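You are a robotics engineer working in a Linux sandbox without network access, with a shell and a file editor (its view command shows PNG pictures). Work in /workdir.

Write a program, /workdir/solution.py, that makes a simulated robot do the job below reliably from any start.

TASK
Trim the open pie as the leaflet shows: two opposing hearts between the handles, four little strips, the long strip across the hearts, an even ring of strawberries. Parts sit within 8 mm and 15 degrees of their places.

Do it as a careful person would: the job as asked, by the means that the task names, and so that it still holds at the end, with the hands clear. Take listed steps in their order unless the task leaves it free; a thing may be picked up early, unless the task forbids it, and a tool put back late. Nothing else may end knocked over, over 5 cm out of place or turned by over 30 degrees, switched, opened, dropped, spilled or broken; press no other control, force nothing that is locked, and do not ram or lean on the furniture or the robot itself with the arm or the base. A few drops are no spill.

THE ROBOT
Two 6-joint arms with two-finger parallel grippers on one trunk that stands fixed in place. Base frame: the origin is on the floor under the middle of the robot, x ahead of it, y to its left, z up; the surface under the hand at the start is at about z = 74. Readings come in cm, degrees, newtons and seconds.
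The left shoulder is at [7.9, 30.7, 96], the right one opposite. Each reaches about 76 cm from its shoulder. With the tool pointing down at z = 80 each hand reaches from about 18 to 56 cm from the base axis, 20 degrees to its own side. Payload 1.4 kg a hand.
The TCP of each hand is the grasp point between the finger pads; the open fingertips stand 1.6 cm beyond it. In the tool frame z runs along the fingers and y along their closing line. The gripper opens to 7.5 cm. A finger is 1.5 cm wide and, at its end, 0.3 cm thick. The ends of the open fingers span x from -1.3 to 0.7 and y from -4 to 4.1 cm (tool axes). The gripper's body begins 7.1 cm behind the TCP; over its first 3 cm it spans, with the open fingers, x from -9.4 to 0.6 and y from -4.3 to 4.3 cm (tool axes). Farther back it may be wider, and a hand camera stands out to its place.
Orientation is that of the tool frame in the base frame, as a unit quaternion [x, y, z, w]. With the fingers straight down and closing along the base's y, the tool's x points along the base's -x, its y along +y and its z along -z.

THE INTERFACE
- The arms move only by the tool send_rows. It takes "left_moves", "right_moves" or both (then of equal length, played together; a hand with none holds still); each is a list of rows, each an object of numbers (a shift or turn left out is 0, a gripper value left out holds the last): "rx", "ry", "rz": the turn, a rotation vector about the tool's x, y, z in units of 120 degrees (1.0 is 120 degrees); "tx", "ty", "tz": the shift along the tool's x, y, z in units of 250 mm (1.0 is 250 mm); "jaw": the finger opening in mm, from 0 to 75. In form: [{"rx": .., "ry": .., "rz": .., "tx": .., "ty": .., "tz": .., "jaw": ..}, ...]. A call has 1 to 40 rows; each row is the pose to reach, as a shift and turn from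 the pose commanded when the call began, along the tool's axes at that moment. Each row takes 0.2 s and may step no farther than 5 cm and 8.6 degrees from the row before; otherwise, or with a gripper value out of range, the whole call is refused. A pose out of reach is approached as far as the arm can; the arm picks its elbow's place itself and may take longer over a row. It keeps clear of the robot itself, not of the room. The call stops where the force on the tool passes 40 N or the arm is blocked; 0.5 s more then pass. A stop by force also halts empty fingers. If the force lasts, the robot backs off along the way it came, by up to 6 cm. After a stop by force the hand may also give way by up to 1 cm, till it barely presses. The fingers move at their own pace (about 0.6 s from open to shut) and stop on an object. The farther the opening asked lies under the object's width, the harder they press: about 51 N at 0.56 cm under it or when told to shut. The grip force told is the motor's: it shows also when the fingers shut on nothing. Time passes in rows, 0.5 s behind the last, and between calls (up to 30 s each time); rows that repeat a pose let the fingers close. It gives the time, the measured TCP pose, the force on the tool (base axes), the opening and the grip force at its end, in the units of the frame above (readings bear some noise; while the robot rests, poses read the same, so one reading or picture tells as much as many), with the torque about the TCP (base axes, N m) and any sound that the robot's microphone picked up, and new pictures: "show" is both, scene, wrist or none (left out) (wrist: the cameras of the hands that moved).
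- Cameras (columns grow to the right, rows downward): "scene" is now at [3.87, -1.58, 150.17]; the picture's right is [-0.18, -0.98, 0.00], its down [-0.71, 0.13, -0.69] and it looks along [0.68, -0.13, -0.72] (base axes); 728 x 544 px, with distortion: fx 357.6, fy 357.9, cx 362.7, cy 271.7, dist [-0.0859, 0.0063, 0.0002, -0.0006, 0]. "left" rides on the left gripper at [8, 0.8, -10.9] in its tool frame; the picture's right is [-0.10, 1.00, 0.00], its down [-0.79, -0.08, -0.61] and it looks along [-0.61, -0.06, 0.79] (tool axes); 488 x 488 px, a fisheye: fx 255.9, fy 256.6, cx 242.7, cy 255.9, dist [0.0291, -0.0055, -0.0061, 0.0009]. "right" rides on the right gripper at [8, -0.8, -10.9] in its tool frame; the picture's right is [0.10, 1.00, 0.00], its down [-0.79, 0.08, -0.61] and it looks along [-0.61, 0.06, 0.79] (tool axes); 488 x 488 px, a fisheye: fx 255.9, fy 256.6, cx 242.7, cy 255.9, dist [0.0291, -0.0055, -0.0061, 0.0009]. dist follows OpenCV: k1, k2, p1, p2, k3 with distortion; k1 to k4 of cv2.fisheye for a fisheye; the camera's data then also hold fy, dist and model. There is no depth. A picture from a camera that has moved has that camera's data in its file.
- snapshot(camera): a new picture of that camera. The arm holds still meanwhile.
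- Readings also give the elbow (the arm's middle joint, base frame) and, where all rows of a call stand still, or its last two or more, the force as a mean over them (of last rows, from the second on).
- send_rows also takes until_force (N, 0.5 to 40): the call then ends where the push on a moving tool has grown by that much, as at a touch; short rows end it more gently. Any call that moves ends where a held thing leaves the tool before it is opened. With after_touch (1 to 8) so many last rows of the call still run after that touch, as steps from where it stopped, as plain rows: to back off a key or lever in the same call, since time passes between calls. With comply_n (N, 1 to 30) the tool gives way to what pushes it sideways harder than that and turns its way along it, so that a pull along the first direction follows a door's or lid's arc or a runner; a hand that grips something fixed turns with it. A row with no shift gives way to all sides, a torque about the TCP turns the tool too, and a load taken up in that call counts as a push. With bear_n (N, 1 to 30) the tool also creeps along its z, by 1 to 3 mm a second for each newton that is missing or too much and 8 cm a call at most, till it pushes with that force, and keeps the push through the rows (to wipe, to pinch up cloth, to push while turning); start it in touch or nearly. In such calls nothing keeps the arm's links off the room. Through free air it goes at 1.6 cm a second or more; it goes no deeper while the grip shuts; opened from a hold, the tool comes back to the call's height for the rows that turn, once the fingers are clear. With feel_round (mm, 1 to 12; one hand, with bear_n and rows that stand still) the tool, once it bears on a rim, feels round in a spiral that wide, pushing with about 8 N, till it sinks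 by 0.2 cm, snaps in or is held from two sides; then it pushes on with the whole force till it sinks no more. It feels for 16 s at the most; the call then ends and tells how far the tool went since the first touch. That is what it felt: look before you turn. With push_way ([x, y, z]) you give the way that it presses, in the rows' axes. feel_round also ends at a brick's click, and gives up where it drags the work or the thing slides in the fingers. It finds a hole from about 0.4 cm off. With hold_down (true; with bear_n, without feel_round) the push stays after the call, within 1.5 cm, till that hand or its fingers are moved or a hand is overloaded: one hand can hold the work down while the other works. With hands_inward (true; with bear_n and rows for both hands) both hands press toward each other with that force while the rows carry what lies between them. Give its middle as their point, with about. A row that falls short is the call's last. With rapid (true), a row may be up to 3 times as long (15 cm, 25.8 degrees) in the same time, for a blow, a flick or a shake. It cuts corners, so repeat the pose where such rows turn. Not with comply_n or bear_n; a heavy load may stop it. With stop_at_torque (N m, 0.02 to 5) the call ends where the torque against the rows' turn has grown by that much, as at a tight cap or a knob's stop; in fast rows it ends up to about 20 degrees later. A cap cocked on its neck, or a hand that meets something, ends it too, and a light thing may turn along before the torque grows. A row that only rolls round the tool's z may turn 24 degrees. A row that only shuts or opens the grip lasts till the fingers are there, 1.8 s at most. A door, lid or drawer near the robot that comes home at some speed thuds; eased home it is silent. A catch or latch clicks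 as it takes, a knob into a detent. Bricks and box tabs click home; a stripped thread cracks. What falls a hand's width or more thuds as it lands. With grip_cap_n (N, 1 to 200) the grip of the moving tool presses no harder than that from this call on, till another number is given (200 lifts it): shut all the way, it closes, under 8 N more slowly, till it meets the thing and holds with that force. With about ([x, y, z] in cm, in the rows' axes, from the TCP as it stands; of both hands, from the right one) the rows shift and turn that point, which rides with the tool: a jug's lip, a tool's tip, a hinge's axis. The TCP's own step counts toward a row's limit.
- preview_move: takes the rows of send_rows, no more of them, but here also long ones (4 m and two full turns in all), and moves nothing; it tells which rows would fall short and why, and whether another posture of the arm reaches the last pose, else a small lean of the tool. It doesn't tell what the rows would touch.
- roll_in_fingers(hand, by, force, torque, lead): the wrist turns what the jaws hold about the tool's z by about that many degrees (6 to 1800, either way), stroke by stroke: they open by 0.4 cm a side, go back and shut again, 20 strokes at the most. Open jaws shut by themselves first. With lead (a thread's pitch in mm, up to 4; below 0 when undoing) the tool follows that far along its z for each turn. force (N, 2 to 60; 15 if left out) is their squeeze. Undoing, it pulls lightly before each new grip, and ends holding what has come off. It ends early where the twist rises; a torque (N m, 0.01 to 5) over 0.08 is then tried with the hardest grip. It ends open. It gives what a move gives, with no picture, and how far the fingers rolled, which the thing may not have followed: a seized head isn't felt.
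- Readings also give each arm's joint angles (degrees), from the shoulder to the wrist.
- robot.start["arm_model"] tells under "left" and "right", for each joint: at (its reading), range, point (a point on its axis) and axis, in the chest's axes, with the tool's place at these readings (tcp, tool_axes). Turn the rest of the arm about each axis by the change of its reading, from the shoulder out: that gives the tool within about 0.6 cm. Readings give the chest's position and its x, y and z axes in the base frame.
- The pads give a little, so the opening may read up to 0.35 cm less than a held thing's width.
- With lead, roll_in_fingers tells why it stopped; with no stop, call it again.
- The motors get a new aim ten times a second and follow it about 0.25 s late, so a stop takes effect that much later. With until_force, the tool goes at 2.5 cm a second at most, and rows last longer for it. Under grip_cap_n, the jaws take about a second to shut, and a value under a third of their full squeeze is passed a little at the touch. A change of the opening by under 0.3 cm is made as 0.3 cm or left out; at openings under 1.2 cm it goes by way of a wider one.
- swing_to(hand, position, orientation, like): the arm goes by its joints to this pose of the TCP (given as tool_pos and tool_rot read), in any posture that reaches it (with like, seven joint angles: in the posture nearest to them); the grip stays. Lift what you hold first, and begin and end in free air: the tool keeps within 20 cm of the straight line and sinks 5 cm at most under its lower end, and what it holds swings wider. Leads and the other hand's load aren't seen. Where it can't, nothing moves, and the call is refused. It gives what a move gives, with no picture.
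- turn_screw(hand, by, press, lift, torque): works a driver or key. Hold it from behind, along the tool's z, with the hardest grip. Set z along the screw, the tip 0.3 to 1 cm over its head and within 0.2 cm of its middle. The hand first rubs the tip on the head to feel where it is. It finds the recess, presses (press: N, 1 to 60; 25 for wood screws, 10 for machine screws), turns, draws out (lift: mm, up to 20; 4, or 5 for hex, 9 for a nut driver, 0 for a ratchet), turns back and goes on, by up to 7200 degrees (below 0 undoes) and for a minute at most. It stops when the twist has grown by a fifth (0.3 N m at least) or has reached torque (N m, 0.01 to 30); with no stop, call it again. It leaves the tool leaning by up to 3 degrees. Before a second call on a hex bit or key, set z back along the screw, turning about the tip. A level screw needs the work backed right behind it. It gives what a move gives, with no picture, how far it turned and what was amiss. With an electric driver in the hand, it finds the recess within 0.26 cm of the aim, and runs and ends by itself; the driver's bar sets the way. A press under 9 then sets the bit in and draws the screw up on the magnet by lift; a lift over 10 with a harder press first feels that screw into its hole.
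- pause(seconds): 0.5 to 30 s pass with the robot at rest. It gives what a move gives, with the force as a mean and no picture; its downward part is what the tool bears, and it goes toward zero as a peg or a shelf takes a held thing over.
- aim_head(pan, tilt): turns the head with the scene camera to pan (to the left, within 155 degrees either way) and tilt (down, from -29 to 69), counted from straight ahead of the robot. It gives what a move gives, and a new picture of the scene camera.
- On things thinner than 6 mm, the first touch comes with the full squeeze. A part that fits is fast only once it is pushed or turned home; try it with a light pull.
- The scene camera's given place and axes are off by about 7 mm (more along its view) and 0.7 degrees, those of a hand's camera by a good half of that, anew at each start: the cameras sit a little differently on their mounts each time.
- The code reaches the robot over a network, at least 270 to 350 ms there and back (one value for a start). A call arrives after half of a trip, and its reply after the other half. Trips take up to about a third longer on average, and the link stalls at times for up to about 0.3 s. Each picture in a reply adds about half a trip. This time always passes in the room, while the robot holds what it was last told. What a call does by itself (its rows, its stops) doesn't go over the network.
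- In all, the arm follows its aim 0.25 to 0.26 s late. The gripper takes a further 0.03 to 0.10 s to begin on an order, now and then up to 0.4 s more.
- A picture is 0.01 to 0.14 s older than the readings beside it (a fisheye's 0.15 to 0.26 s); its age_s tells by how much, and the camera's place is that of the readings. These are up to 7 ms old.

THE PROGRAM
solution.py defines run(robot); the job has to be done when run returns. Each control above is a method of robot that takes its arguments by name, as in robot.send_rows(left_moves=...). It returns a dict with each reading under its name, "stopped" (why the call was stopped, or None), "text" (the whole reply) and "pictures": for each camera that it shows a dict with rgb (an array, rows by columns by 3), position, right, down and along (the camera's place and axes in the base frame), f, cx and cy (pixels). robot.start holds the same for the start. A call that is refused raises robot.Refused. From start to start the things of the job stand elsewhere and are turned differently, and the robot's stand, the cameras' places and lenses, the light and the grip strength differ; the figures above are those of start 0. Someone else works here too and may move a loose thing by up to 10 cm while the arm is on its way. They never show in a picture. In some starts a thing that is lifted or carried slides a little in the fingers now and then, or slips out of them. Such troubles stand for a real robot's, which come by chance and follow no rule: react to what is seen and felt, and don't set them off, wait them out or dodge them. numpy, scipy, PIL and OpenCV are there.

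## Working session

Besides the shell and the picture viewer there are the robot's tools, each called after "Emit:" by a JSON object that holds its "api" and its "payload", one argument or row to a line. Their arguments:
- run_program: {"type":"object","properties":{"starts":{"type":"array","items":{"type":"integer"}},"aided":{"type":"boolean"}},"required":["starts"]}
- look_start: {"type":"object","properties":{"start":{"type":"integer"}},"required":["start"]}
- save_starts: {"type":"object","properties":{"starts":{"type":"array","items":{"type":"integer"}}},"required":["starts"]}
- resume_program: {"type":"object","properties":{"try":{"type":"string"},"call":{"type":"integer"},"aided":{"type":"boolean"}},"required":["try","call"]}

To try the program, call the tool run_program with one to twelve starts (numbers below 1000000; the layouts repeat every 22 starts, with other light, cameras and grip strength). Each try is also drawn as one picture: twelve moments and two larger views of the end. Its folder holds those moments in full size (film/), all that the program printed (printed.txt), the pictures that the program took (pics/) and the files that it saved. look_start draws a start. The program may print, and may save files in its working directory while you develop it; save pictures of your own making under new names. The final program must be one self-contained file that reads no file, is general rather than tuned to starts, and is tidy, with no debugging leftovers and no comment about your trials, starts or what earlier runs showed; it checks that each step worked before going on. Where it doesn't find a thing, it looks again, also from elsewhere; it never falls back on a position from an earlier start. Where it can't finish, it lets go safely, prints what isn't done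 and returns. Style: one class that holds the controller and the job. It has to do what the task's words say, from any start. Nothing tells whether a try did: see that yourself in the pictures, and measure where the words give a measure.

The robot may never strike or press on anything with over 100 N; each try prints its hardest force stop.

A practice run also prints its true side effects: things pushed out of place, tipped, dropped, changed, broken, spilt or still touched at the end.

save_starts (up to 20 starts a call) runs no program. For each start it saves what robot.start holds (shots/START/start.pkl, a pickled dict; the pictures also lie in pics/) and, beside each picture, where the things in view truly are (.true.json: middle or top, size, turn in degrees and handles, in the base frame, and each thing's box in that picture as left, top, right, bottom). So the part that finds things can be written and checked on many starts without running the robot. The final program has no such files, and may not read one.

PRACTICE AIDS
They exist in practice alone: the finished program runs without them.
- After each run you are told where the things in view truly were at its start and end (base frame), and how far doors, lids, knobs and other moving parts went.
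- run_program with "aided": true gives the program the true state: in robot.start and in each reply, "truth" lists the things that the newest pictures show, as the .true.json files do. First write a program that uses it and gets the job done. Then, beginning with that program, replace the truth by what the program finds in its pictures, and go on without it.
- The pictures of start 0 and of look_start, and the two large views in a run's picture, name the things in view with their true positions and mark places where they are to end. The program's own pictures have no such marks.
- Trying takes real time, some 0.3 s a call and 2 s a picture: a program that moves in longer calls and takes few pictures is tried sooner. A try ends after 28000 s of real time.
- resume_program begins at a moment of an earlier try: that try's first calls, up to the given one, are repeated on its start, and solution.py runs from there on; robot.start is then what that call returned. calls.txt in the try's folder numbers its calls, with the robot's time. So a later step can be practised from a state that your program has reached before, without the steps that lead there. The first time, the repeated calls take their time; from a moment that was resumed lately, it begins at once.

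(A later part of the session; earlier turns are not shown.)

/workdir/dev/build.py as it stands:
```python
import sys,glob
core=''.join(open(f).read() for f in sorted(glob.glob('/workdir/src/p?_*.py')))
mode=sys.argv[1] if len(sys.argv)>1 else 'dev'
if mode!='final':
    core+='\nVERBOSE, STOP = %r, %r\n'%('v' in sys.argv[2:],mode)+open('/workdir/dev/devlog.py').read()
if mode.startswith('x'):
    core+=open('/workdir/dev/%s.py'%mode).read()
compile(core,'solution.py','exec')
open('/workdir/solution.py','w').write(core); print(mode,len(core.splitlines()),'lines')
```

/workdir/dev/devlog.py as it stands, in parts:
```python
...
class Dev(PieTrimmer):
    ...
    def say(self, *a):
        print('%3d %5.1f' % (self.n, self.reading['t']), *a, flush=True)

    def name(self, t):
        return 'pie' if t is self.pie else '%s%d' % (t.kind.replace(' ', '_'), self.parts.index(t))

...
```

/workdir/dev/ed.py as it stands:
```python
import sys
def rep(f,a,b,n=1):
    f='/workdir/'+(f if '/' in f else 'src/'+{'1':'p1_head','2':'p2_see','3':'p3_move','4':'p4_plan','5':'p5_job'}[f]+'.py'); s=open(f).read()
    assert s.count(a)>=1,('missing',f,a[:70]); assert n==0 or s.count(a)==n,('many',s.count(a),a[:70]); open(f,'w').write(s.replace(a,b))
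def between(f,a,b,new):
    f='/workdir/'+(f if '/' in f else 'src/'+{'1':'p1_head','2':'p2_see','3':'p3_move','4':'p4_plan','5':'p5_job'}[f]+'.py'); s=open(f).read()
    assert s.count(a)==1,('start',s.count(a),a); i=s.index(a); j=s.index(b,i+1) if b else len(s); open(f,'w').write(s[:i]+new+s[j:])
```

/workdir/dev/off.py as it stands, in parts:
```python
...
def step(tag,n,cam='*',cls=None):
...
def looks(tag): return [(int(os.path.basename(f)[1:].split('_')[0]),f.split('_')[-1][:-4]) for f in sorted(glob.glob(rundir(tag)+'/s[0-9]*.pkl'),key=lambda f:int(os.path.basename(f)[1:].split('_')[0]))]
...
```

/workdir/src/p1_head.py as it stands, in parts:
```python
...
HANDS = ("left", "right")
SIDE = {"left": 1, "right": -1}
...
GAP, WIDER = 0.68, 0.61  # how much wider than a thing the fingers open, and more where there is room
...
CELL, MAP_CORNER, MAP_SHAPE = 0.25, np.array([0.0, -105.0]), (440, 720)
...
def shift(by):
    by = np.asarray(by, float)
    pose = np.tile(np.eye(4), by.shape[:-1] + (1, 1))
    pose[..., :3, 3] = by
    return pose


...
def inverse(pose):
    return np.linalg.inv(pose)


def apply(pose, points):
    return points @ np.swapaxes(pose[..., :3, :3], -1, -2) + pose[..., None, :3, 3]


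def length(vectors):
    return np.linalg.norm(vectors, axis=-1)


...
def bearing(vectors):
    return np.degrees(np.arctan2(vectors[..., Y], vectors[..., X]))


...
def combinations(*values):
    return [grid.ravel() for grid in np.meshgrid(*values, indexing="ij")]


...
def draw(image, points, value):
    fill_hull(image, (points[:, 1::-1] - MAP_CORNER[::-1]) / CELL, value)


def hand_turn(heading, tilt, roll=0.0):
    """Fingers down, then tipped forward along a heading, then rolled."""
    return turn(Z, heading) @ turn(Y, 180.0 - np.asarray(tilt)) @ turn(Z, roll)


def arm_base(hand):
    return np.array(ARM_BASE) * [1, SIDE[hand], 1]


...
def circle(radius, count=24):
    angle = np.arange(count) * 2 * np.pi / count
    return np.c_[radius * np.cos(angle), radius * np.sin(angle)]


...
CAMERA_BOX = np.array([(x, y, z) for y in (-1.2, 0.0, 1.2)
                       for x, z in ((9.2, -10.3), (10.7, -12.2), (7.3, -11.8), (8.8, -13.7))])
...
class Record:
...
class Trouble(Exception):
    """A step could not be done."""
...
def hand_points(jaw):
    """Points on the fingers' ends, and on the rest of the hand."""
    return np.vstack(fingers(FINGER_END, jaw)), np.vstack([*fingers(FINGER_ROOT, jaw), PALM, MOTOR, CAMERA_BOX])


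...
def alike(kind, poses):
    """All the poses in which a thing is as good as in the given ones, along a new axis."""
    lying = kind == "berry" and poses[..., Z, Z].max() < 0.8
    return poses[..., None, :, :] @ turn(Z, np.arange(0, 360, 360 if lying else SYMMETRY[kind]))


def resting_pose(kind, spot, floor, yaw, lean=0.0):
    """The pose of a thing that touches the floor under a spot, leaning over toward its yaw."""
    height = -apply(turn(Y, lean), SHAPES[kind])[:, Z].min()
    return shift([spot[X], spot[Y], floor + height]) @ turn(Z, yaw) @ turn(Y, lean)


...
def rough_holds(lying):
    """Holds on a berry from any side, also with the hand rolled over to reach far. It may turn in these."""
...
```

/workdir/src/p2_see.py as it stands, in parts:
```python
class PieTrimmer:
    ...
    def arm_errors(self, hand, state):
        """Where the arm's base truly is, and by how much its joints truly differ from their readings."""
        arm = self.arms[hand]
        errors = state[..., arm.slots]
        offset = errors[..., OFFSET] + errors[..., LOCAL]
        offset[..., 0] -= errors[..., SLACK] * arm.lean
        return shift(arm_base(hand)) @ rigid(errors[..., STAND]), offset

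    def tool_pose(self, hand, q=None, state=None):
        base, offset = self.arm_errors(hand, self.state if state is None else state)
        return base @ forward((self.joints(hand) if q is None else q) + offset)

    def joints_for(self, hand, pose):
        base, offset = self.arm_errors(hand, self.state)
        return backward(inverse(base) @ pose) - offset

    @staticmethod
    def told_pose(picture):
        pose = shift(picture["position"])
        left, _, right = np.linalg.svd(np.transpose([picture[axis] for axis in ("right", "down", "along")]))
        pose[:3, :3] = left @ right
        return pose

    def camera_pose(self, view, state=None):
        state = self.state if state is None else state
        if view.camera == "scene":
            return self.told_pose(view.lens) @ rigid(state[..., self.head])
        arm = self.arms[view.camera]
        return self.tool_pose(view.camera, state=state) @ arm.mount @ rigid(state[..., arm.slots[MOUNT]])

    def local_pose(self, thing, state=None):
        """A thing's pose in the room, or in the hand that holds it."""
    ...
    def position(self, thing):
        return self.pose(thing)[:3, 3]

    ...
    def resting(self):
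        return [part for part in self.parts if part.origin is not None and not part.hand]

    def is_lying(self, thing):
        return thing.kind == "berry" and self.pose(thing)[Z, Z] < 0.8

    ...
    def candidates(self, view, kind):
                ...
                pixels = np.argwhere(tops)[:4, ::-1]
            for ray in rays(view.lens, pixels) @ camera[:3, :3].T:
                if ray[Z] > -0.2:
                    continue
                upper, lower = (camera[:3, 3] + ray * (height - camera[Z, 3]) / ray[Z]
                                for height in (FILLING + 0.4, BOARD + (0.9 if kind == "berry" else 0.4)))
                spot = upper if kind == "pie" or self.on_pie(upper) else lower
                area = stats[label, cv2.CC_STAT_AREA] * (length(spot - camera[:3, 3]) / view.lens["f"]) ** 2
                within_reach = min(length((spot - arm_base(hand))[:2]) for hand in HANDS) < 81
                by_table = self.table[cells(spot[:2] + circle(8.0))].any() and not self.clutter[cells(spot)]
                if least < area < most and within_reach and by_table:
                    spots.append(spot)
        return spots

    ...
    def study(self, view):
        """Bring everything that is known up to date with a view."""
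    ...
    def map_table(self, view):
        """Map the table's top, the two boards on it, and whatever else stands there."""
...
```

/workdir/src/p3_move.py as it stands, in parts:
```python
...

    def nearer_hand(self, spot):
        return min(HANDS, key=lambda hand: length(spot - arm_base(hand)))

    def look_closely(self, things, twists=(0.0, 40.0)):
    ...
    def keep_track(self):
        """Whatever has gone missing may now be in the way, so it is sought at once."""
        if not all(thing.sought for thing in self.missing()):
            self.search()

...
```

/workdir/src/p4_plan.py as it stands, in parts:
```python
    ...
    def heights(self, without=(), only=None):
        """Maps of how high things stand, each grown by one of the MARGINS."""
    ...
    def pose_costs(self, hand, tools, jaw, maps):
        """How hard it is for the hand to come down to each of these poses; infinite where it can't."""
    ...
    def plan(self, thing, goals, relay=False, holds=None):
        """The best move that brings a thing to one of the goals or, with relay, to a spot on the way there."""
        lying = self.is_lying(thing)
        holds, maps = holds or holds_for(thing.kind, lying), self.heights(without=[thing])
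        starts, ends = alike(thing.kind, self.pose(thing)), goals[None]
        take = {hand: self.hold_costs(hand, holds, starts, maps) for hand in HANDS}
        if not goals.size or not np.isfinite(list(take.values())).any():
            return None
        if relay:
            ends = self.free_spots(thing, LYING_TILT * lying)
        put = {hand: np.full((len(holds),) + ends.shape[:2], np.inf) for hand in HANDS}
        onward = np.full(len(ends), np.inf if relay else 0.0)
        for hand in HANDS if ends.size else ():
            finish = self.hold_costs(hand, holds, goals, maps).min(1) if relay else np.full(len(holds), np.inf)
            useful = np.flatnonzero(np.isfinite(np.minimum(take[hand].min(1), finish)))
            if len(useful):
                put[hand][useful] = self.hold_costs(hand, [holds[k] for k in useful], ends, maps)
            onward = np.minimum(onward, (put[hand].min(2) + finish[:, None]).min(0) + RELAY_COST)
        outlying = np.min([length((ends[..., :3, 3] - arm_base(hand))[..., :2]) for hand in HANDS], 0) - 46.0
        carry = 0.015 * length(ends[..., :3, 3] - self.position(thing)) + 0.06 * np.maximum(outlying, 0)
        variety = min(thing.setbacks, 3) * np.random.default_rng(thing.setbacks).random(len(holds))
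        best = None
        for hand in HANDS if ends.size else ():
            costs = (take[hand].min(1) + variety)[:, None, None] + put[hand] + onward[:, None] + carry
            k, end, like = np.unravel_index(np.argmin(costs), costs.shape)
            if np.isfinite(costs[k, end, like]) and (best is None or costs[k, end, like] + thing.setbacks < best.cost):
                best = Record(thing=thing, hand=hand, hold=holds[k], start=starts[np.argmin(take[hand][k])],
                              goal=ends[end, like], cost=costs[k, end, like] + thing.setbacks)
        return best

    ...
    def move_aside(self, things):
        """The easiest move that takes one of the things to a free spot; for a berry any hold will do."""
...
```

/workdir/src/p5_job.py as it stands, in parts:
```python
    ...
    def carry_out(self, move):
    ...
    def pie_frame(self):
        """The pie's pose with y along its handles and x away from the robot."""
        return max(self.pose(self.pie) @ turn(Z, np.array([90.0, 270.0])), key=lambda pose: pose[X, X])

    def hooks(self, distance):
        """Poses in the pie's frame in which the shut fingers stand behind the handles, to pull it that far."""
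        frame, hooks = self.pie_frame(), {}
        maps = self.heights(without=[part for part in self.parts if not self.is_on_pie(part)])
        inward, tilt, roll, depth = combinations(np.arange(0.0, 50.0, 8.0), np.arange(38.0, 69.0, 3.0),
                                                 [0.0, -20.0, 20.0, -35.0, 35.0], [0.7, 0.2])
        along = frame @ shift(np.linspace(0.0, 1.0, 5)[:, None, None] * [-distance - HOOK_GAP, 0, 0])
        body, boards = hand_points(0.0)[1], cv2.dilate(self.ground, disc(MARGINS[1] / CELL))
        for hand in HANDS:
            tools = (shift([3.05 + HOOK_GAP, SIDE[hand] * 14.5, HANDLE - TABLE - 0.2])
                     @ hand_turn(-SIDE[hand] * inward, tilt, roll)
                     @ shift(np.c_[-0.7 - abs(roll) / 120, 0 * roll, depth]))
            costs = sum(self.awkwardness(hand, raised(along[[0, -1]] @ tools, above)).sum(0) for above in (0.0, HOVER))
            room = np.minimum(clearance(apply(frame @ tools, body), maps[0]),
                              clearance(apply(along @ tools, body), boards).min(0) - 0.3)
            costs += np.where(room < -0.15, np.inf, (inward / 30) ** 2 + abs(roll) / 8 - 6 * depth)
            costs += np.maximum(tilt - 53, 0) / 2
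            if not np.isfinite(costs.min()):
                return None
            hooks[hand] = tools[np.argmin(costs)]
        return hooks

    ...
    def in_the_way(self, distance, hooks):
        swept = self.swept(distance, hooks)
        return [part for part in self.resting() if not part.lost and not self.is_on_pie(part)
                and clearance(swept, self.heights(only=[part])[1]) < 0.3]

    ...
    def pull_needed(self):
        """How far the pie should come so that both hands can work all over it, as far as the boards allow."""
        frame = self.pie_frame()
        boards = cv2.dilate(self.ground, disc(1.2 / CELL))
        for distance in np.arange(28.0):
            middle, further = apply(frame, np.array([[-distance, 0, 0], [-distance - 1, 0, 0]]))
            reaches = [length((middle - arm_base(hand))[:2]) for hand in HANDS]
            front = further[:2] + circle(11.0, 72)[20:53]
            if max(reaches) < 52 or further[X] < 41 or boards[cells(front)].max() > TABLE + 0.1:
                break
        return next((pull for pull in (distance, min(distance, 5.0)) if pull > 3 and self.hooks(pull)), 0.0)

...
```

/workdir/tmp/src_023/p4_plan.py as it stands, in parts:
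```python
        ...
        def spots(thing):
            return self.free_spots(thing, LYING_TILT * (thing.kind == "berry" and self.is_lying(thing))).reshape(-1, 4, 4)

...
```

View /workdir/tmp/a.png

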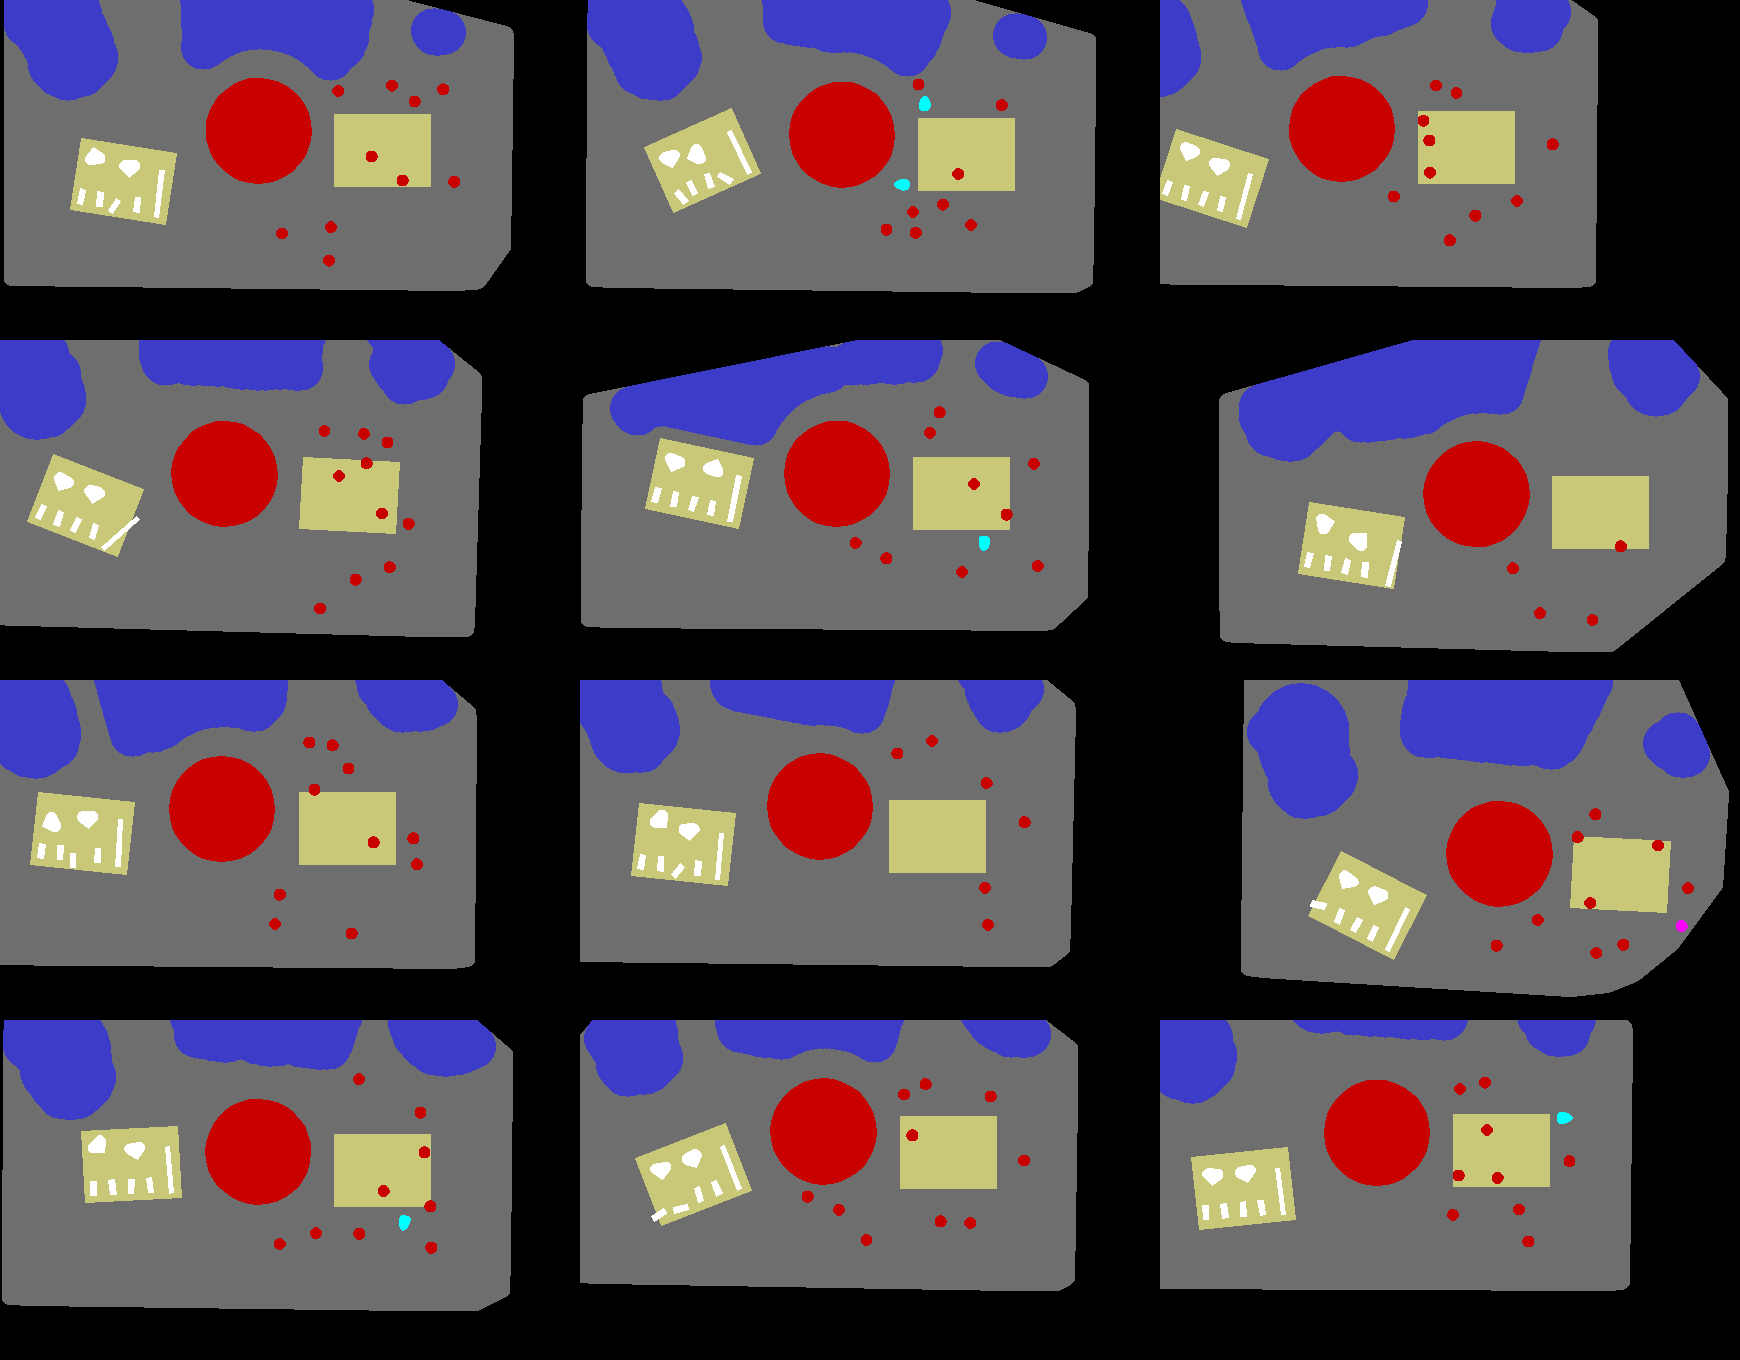

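```bash
cd /workdir/dev && cat > e8.py <<'E'
from off import *
def world(s):
    tag='023_start%d'%s; n=[n for n,c in looks(tag) if c=='scene'][1]
    c,v=step(tag,n); c.map_table(v); c.study(v); return c
def desc(t): 
    return 'tilt %.0f slant %.2f head %.0f'%(np.degrees(np.arccos(-t[2,2])),t[2,1],bearing(t[:3,2]))
if __name__=='__main__':
  for s in range(12):
    c=world(s); t0=time.time(); d=c.pull_needed(); out='%d pull %.0f'%(s,d)
    if d:
        H=c.hooks(d); out+=' '+' | '.join(desc(c.pie_frame()@h) for h in H.values())+' blockers '+str([p.kind for p in c.in_the_way(d,H)])
    print(out,'%.1fs'%(time.time()-t0))
    base=c.arm_errors('right',c.state)[0][:3,3]
    B=sorted([p for p in c.resting() if p.kind=='berry'],key=lambda p:length((c.position(p)-base)[:2]))
    if d: c.pie.origin=shift([-20,0,0])@c.pie.origin
    for b in B:
        r=length((c.position(b)-base)[:2])
        if r>66:
            t0=time.time(); m=c.move_aside([b])
            print('    r %.1f'%r,'L'*int(c.is_lying(b)),m and (desc(m.start@m.hold.tool),'jaw %.2f w %.2f hc %.1f cost %.1f'%(m.hold.jaw,m.hold.width,m.hold.cost,m.cost),m.goal[:3,3],c.joints_for('right',m.start@m.hold.tool).round()),'%.1fs'%(time.time()-t0))
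        b.lost=True
E
python e8.py
```

```text
0 pull 21 tilt 53 slant -0.00 head -24 | tilt 38 slant -0.00 head -0 blockers ['berry'] 0.2s
    r 66.2  ('tilt 54 slant -0.00 head -0', 'jaw 3.18 w 2.50 hc 1.5 cost 7.1', array([ 52. , -37. ,  76.5]), array([-5., 67., 51., 11., -4., -3.])) 0.2s
    r 68.0  ('tilt 46 slant -0.00 head -15', 'jaw 3.47 w 2.79 hc 0.0 cost 3.8', array([ 45. , -54.5,  75.7]), array([-22.,  84.,  14.,  39.,  -5.,  -4.])) 0.2s
    r 69.9  ('tilt 54 slant 0.00 head -15', 'jaw 3.18 w 2.50 hc 1.5 cost 7.7', array([ 52. , -37. ,  76.5]), array([-16.,  78.,  28.,  22.,  -0.,   0.])) 0.2s
    r 73.6  ('tilt 62 slant -0.57 head -15', 'jaw 4.08 w 3.10 hc 4.4 cost 16.0', array([ 55.5, -44. ,  76.5]), array([-24.,  89.,  14.,  18.,  -8., -44.])) 0.2s
1 pull 20 tilt 50 slant -0.00 head -17 | tilt 38 slant -0.00 head -1 blockers ['berry', 'berry', 'berry'] 0.2s
    r 68.0  ('tilt 46 slant 0.00 head -15', 'jaw 3.47 w 2.79 hc 0.0 cost 3.8', array([ 41.5, -54.5,  75.7]), array([-23.,  83.,  16.,  36.,  -6.,  -5.])) 0.2s
    r 68.3  ('tilt 54 slant -0.00 head 15', 'jaw 3.18 w 2.50 hc 1.5 cost 7.5', array([ 52. , -44. ,  76.5]), array([ -8.,  75.,  34.,  20., -19., -13.])) 0.1s
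2 pull 18 tilt 38 slant 0.00 head -0 | tilt 41 slant 0.00 head 8 blockers ['berry'] 0.2s
    r 66.4  ('tilt 46 slant 0.00 head 15', 'jaw 3.47 w 2.79 hc 0.0 cost 2.8', array([ 52. , -19.5,  76.5]), array([ 8., 75., 32., 26., -6., -2.])) 0.3s
3 pull 18 tilt 44 slant -0.00 head -9 | tilt 38 slant -0.00 head -1 blockers [] 0.2s
    r 66.1  ('tilt 46 slant -0.00 head -0', 'jaw 3.47 w 2.79 hc 0.0 cost 2.7', array([ 52. , -33.5,  76.5]), array([-1., 74., 34., 25., -4., -2.])) 0.3s
    r 66.4  ('tilt 46 slant 0.00 head -15', 'jaw 3.47 w 2.79 hc 0.0 cost 2.9', array([ 52. , -44. ,  76.5]), array([-9., 75., 32., 26.,  1.,  3.])) 0.3s
4 pull 20 tilt 56 slant -0.00 head -16 | tilt 38 slant -0.00 head -0 blockers ['berry', 'berry'] 0.2s
    r 67.0  ('tilt 46 slant 0.00 head -15', 'jaw 3.47 w 2.79 hc 0.0 cost 3.1', array([ 52. , -40.5,  76.5]), array([-7., 78., 26., 33.,  4.,  6.])) 0.2s
    r 68.3  ('tilt 50 slant -0.00 head -30', 'jaw 3.47 w 2.79 hc 0.0 cost 4.2', array([ 41.5, -58. ,  75.7]), array([-31.,  78.,  28.,  27.,  -3.,  -1.])) 0.2s
    r 72.4  ('tilt 58 slant 0.55 head -30', 'jaw 4.04 w 3.06 hc 4.3 cost 14.0', array([ 52. , -40.5,  76.5]), array([-8., 86., 16., 24., 16., 52.])) 0.2s
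5 pull 15 tilt 59 slant -0.49 head -25 | tilt 38 slant -0.00 head -1 blockers ['berry'] 0.2s
    r 66.1  ('tilt 46 slant -0.00 head -30', 'jaw 3.47 w 2.79 hc 0.0 cost 2.8', array([ 48.5, -51. ,  76.5]), array([-26.,  75.,  33.,  29.,   5.,   3.])) 0.3s
    r 70.8  ('tilt 54 slant 0.30 head -30', 'jaw 3.38 w 2.70 hc 1.7 cost 8.2', array([ 52. , -51. ,  76.5]), array([-15.,  85.,  17.,  28.,  14.,  31.])) 0.2s
    r 75.4  None 0.1s
6 pull 19 tilt 47 slant 0.00 head -8 | tilt 38 slant 0.00 head -0 blockers ['berry'] 0.2s
    r 71.5  ('tilt 54 slant -0.30 head -0', 'jaw 3.18 w 2.50 hc 2.6 cost 10.6', array([ 52. , -33.5,  76.5]), array([ -0.,  88.,   8.,  31.,   1., -27.])) 0.1s
    r 72.2  ('tilt 58 slant 0.31 head -15', 'jaw 3.18 w 2.50 hc 2.6 cost 11.5', array([ 52. , -37. ,  76.5]), array([ 5., 87., 12., 25., 18., 28.])) 0.1s
7 pull 22 tilt 47 slant -0.00 head -16 | tilt 38 slant -0.00 head -0 blockers [] 0.2s
    r 68.1  ('tilt 46 slant -0.00 head -0', 'jaw 3.47 w 2.79 hc 0.0 cost 3.9', array([ 52. , -30. ,  76.5]), array([ 1., 84., 12., 37.,  2., -2.])) 0.2s
    r 71.8  ('tilt 58 slant 0.31 head -30', 'jaw 3.18 w 2.50 hc 2.6 cost 11.5', array([ 52. , -30. ,  76.5]), array([-2., 87., 12., 25., 25., 35.])) 0.1s
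8 pull 10 tilt 59 slant -0.49 head -25 | tilt 38 slant -0.00 head -1 blockers ['berry', 'berry'] 0.2s
9 pull 20 tilt 50 slant -0.00 head -17 | tilt 38 slant -0.00 head -1 blockers ['berry', 'berry'] 0.2s
    r 69.2  ('tilt 50 slant -0.00 head -15', 'jaw 3.47 w 2.79 hc 0.0 cost 5.0', array([ 45. , -47.5,  75.7]), array([-24.,  84.,  17.,  28.,  -8.,  -5.])) 0.2s
    r 73.1  ('tilt 62 slant 0.57 head -15', 'jaw 4.08 w 3.10 hc 4.4 cost 15.6', array([ 52. , -44. ,  76.5]), array([-11.,  86.,  20.,  10.,   2.,  43.])) 0.2s
10 pull 26 tilt 59 slant 0.00 head -17 | tilt 44 slant 0.00 head -1 blockers ['berry', 'berry', 'berry'] 0.2s
    r 69.5  ('tilt 50 slant 0.00 head 0', 'jaw 3.47 w 2.79 hc 0.0 cost 5.1', array([ 55.5, -33.5,  76.5]), array([ 1., 85., 14., 31.,  1.,  1.])) 0.2s
    r 72.3  ('tilt 58 slant 0.55 head -30', 'jaw 4.04 w 3.06 hc 4.3 cost 14.1', array([ 48.5, -33.5,  75.7]), array([-1., 87., 15., 23., 25., 56.])) 0.2s
    r 72.6  ('tilt 58 slant -0.55 head 0', 'jaw 4.04 w 3.06 hc 4.3 cost 14.4', array([ 48.5, -40.5,  75.7]), array([-17.,  87.,  15.,  21., -13., -49.])) 0.2s
11 pull 22 tilt 53 slant -0.00 head -16 | tilt 47 slant 0.00 head 8 blockers [] 0.2s
    r 67.6 L ('tilt 52 slant 0.00 head -1', 'jaw 4.61 w 3.63 hc 0.9 cost 6.0', array([ 45.  , -51.  ,  75.21]), array([-23.,  76.,  33.,  22., -17., -11.])) 0.7s
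    r 71.1  ('tilt 54 slant -0.00 head -0', 'jaw 3.18 w 2.50 hc 1.5 cost 8.7', array([ 48.5, -30. ,  75.7]), array([ 3., 85., 13., 28.,  2.,  5.])) 0.2s
    r 72.7  ('tilt 58 slant 0.55 head -15', 'jaw 4.04 w 3.06 hc 4.3 cost 14.6', array([ 48.5, -26.5,  75.7]), array([-3., 88., 13., 22., 10., 50.])) 0.2s
```

```bash
cd /workdir/dev && cat > m2.py <<'E'
from ed import *
between('5','''        inward, tilt, roll, depth = ''','''        along = frame @ shift(np.linspace(0.0, 1.0, 5)''','''        steepest = 54.0 if min(self.reaches(frame[:3, 3])) < 51 else 66.0
        inward, tilt, depth = combinations(np.arange(0.0, 50.0, 8.0), np.arange(38.0, steepest, 3.0), [0.7, 0.2])
''')
rep('5','''@ hand_turn(-SIDE[hand] * inward, tilt, roll)
                     @ shift(np.c_[-0.7 - abs(roll) / 120, 0 * roll, depth]))''','''@ hand_turn(-SIDE[hand] * inward, tilt) @ shift(np.c_[0 * depth - 0.7, 0 * depth, depth]))''')
rep('5','''(inward / 30) ** 2 + abs(roll) / 8 - 6 * depth)
            costs += np.maximum(tilt - 53, 0) / 2
''','''(inward / 30) ** 2 - 6 * depth + np.maximum(tilt - 53, 0) / 2)
''')
rep('5','''            reaches = [length((middle - arm_base(hand))[:2]) for hand in HANDS]
''','')
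rep('5','''max(reaches) < 52''','''max(self.reaches(middle)) < 52''')
rep('3','''    def nearer_hand(self, spot):
        return min(HANDS, key=lambda hand: length(spot - arm_base(hand)))
''','''    @staticmethod
    def reaches(spots):
        """How far out each arm has to reach for these spots."""
        return [length((spots - arm_base(hand))[..., :2]) for hand in HANDS]

    def nearer_hand(self, spot):
        return HANDS[np.argmin(self.reaches(spot))]
''')
rep('4','''np.min([length((ends[..., :3, 3] - arm_base(hand))[..., :2]) for hand in HANDS], 0) - 46.0''','''np.min(self.reaches(ends[..., :3, 3]), 0) - 46.0''')
rep('2','''                within_reach = min(length((spot - arm_base(hand))[:2]) for hand in HANDS) < 81
''','')
rep('2','''and within_reach and by_table''','''and by_table and min(self.reaches(spot)) < 81''')
E
python m2.py; cat > e9.py <<'E'
from e8 import *
c=world(9); 
for p in c.parts: p.lost=True
b=c.parts[-1]; base=c.arm_errors('right',c.state)[0][:3,3]; c.pie.origin=shift([-20,0,0])@c.pie.origin
maps=c.heights(); 
def maxr(h,ang=-11):
    R=np.arange(68,78,0.1); P=np.array([resting_pose('berry',base[:2]+r*np.array([np.cos(np.radians(ang)),np.sin(np.radians(ang))]),74,0) for r in R])
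    k=c.pose_costs('right',alike('berry',P)@h.tool,h.jaw,maps).min(1); return R[np.isfinite(k)].max() if np.isfinite(k).any() else 0
for h in rough_holds(False):
    if h.tool[2,1]>0.05: print(desc(h.tool),'w %.2f cost %.1f'%(h.width,h.cost),'belly in tool',apply(inverse(h.tool),np.array([[0,0,-.3]]))[0],'maxr %.1f'%maxr(h), 'cam z %.1f'%(apply(h.tool,CAMERA_BOX)[:,2].min()+75.7),'rest z %.1f'%(apply(h.tool,hand_points(h.jaw)[1][:-12])[:,2].min()+75.7))
E
python e9.py
```

```text
tilt 50 slant 0.26 head 0 w 2.78 cost 0.6 belly in tool [0.16 0.11 1.15] maxr 70.1 cam z 75.9 rest z 75.8
tilt 50 slant 0.38 head 0 w 2.91 cost 2.2 belly in tool [0.56 0.11 1.15] maxr 70.1 cam z 76.5 rest z 75.7
tilt 50 slant 0.49 head 0 w 3.00 cost 3.9 belly in tool [1.02 0.1  1.15] maxr 70.5 cam z 77.3 rest z 75.6
tilt 50 slant 0.59 head 0 w 3.13 cost 6.0 belly in tool [1.59 0.08 1.15] maxr 71.1 cam z 78.3 rest z 75.5
tilt 54 slant 0.28 head 0 w 2.79 cost 0.7 belly in tool [0.2  0.11 1.15] maxr 69.4 cam z 74.9 rest z 75.6
tilt 54 slant 0.40 head 0 w 2.93 cost 2.4 belly in tool [0.61 0.11 1.15] maxr 71.4 cam z 75.6 rest z 75.5
tilt 54 slant 0.52 head 0 w 3.02 cost 4.1 belly in tool [1.08 0.1  1.15] maxr 71.8 cam z 76.4 rest z 75.4
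tilt 54 slant 0.62 head 0 w 3.20 cost 6.3 belly in tool [1.68 0.07 1.15] maxr 72.3 cam z 77.4 rest z 75.3
tilt 58 slant 0.29 head 0 w 2.81 cost 0.9 belly in tool [0.23 0.11 1.15] maxr 0.0 cam z 73.8 rest z 75.4
tilt 58 slant 0.42 head 0 w 2.95 cost 2.5 belly in tool [0.65 0.11 1.15] maxr 72.4 cam z 74.5 rest z 75.3
tilt 58 slant 0.55 head 0 w 3.06 cost 4.3 belly in tool [1.12 0.09 1.15] maxr 72.9 cam z 75.5 rest z 75.2
tilt 58 slant 0.65 head 0 w 3.25 cost 6.6 belly in tool [1.75 0.07 1.15] maxr 73.4 cam z 76.6 rest z 75.1
tilt 62 slant 0.30 head 0 w 2.82 cost 0.9 belly in tool [0.25 0.11 1.15] maxr 0.0 cam z 72.6 rest z 75.2
tilt 62 slant 0.44 head 0 w 2.97 cost 2.6 belly in tool [0.68 0.11 1.15] maxr 0.0 cam z 73.4 rest z 75.1
tilt 62 slant 0.57 head 0 w 3.10 cost 4.4 belly in tool [1.16 0.09 1.15] maxr 73.9 cam z 74.5 rest z 75.0
tilt 62 slant 0.68 head 0 w 3.29 cost 6.8 belly in tool [1.79 0.06 1.15] maxr 74.3 cam z 75.7 rest z 74.9
tilt 66 slant 0.31 head 0 w 2.83 cost 1.0 belly in tool [0.26 0.11 1.15] maxr 0.0 cam z 71.5 rest z 75.0
tilt 66 slant 0.46 head 0 w 2.98 cost 2.7 belly in tool [0.69 0.1  1.15] maxr 0.0 cam z 72.3 rest z 74.9
tilt 66 slant 0.59 head 0 w 3.14 cost 4.5 belly in tool [1.18 0.08 1.15] maxr 0.0 cam z 73.4 rest z 74.8
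tilt 66 slant 0.70 head 0 w 3.32 cost 6.9 belly in tool [1.82 0.05 1.15] maxr 75.2 cam z 74.7 rest z 74.6
tilt 70 slant 0.32 head 0 w 2.83 cost 1.0 belly in tool [0.27 0.11 1.15] maxr 0.0 cam z 70.3 rest z 74.8
tilt 70 slant 0.47 head 0 w 2.99 cost 2.7 belly in tool [0.69 0.1  1.15] maxr 0.0 cam z 71.2 rest z 74.7
tilt 70 slant 0.60 head 0 w 3.17 cost 4.6 belly in tool [1.2  0.08 1.15] maxr 0.0 cam z 72.4 rest z 74.5
tilt 70 slant 0.72 head 0 w 3.35 cost 6.9 belly in tool [1.82 0.04 1.15] maxr 0.0 cam z 73.7 rest z 74.4
```

```bash
cd /workdir/dev && cat > m3.py <<'E'
from ed import *
between('1','''    slants = [''','''    return holds
''','''    slants = [(tilt + abs(roll) / 3, roll) for roll in np.r_[-55:-15:5, 20:60:5] for tilt in (43, 45, 47, 49)]
    for heading in np.arange(0, 360 if lying else 1, 15):
        for tilt, roll in slants + [(tilt, 0) for tilt in range(-20, 60, 12)]:
            tool = shift(belly) @ hand_turn(heading, tilt, roll)
            across = apply(inverse(tool), shape)[:, Y]
            width, middle = np.ptp(across), (across.min() + across.max()) / 2
            tool = tool @ shift([-0.15, middle + 0.35 * tool[Z, Y], -1.25])
            too_low = shape[:, Z].min() + 0.03 - apply(tool, hand_points(width + GAP + 0.3)[0])[:, Z].min()
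            lift = max(too_low, 0.0) / max(-tool[Z, X], 0.3)
            holds.append(Record(tool=inverse(level) @ tool @ shift([-lift, 0.0, 0.0]), width=width,
                                jaw=width + GAP + 0.3, cost=3.0 * lift + abs(roll) / 40 + width - 2.7))
''')
E
python m3.py; python e9.py | cut -c1-110 | awk 'NR%2==0'; cat > xfar.py <<'E'


class Dev(Dev):
    def fetch_pie(self):
        r = lambda p: length((self.position(p) - self.arm_errors('right', self.state)[0][:3, 3])[:2])
        for _ in range(7):
            self.keep_track()
            B = [p for p in self.resting() if p.kind == 'berry' and not p.lost]
            far = [p for p in B if r(p) > (64 if self.is_lying(p) else 70)]
            self.say('FAR', *['%s:%.1f%s' % (self.name(p), r(p), 'L' * int(self.is_lying(p))) for p in far])
            if not far:
                break
            m = self.move_aside(far)
            if m is None:
                near = [p for p in B if p not in far and any(length(self.position(p) - self.position(f) + [8, -2, 0]) < 13 for f in far)]
                for f in far:
                    draw(lane := np.zeros(MAP_SHAPE, np.uint8), self.position(f) + np.c_[circle(15.0), np.zeros(24)] - [10, -2, 0], 1)
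                    self.reserved |= lane > 0
                m = self.move_aside(near)
                self.reserved[:] = False
            if m is None:
                break
            self.carry_out(m)
        raise Trouble('stop')
E
cd .. && python dev/build.py xfar v
```

```text
tilt 52 slant 0.27 head 0 w 2.79 cost 0.6 belly in tool [0.15 0.01 1.25] maxr 70.7 cam z 75.6 rest z 75.8
tilt 56 slant 0.28 head 0 w 2.80 cost 0.6 belly in tool [0.15 0.01 1.25] maxr 69.8 cam z 74.5 rest z 75.6
tilt 53 slant 0.34 head 0 w 2.87 cost 0.8 belly in tool [ 0.15 -0.01  1.25] maxr 71.3 cam z 75.3 rest z 75.5
tilt 57 slant 0.36 head 0 w 2.89 cost 0.9 belly in tool [ 0.19 -0.02  1.25] maxr 0.0 cam z 74.2 rest z 75.3
tilt 55 slant 0.41 head 0 w 2.94 cost 1.5 belly in tool [ 0.33 -0.04  1.25] maxr 71.9 cam z 75.3 rest z 75.3
tilt 59 slant 0.43 head 0 w 2.96 cost 1.7 belly in tool [ 0.38 -0.04  1.25] maxr 0.0 cam z 74.2 rest z 75.1
tilt 57 slant 0.48 head 0 w 2.99 cost 2.3 belly in tool [ 0.53 -0.06  1.25] maxr 72.4 cam z 75.3 rest z 75.2
tilt 61 slant 0.50 head 0 w 3.01 cost 2.5 belly in tool [ 0.58 -0.07  1.25] maxr 0.0 cam z 74.2 rest z 75.0
tilt 58 slant 0.55 head 0 w 3.06 cost 3.1 belly in tool [ 0.74 -0.1   1.25] maxr 73.0 cam z 75.3 rest z 75.1
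tilt 62 slant 0.57 head 0 w 3.11 cost 3.3 belly in tool [ 0.79 -0.11  1.25] maxr 73.9 cam z 74.3 rest z 74.9
tilt 60 slant 0.61 head 0 w 3.19 cost 4.1 belly in tool [ 0.99 -0.14  1.25] maxr 73.6 cam z 75.5 rest z 74.9
tilt 64 slant 0.64 head 0 w 3.22 cost 4.3 belly in tool [ 1.03 -0.15  1.25] maxr 74.5 cam z 74.5 rest z 74.7
tilt 62 slant 0.67 head 0 w 3.29 cost 5.2 belly in tool [ 1.26 -0.17  1.25] maxr 74.2 cam z 75.7 rest z 74.8
tilt 66 slant 0.70 head 0 w 3.32 cost 5.3 belly in tool [ 1.3  -0.19  1.25] maxr 75.1 cam z 74.7 rest z 74.6
tilt 63 slant 0.73 head 0 w 3.38 cost 6.3 belly in tool [ 1.56 -0.22  1.25] maxr 74.8 cam z 76.0 rest z 74.6
tilt 67 slant 0.76 head 0 w 3.43 cost 6.4 belly in tool [ 1.59 -0.25  1.25] maxr 75.6 cam z 75.0 rest z 74.4
xfar 1710 lines
```

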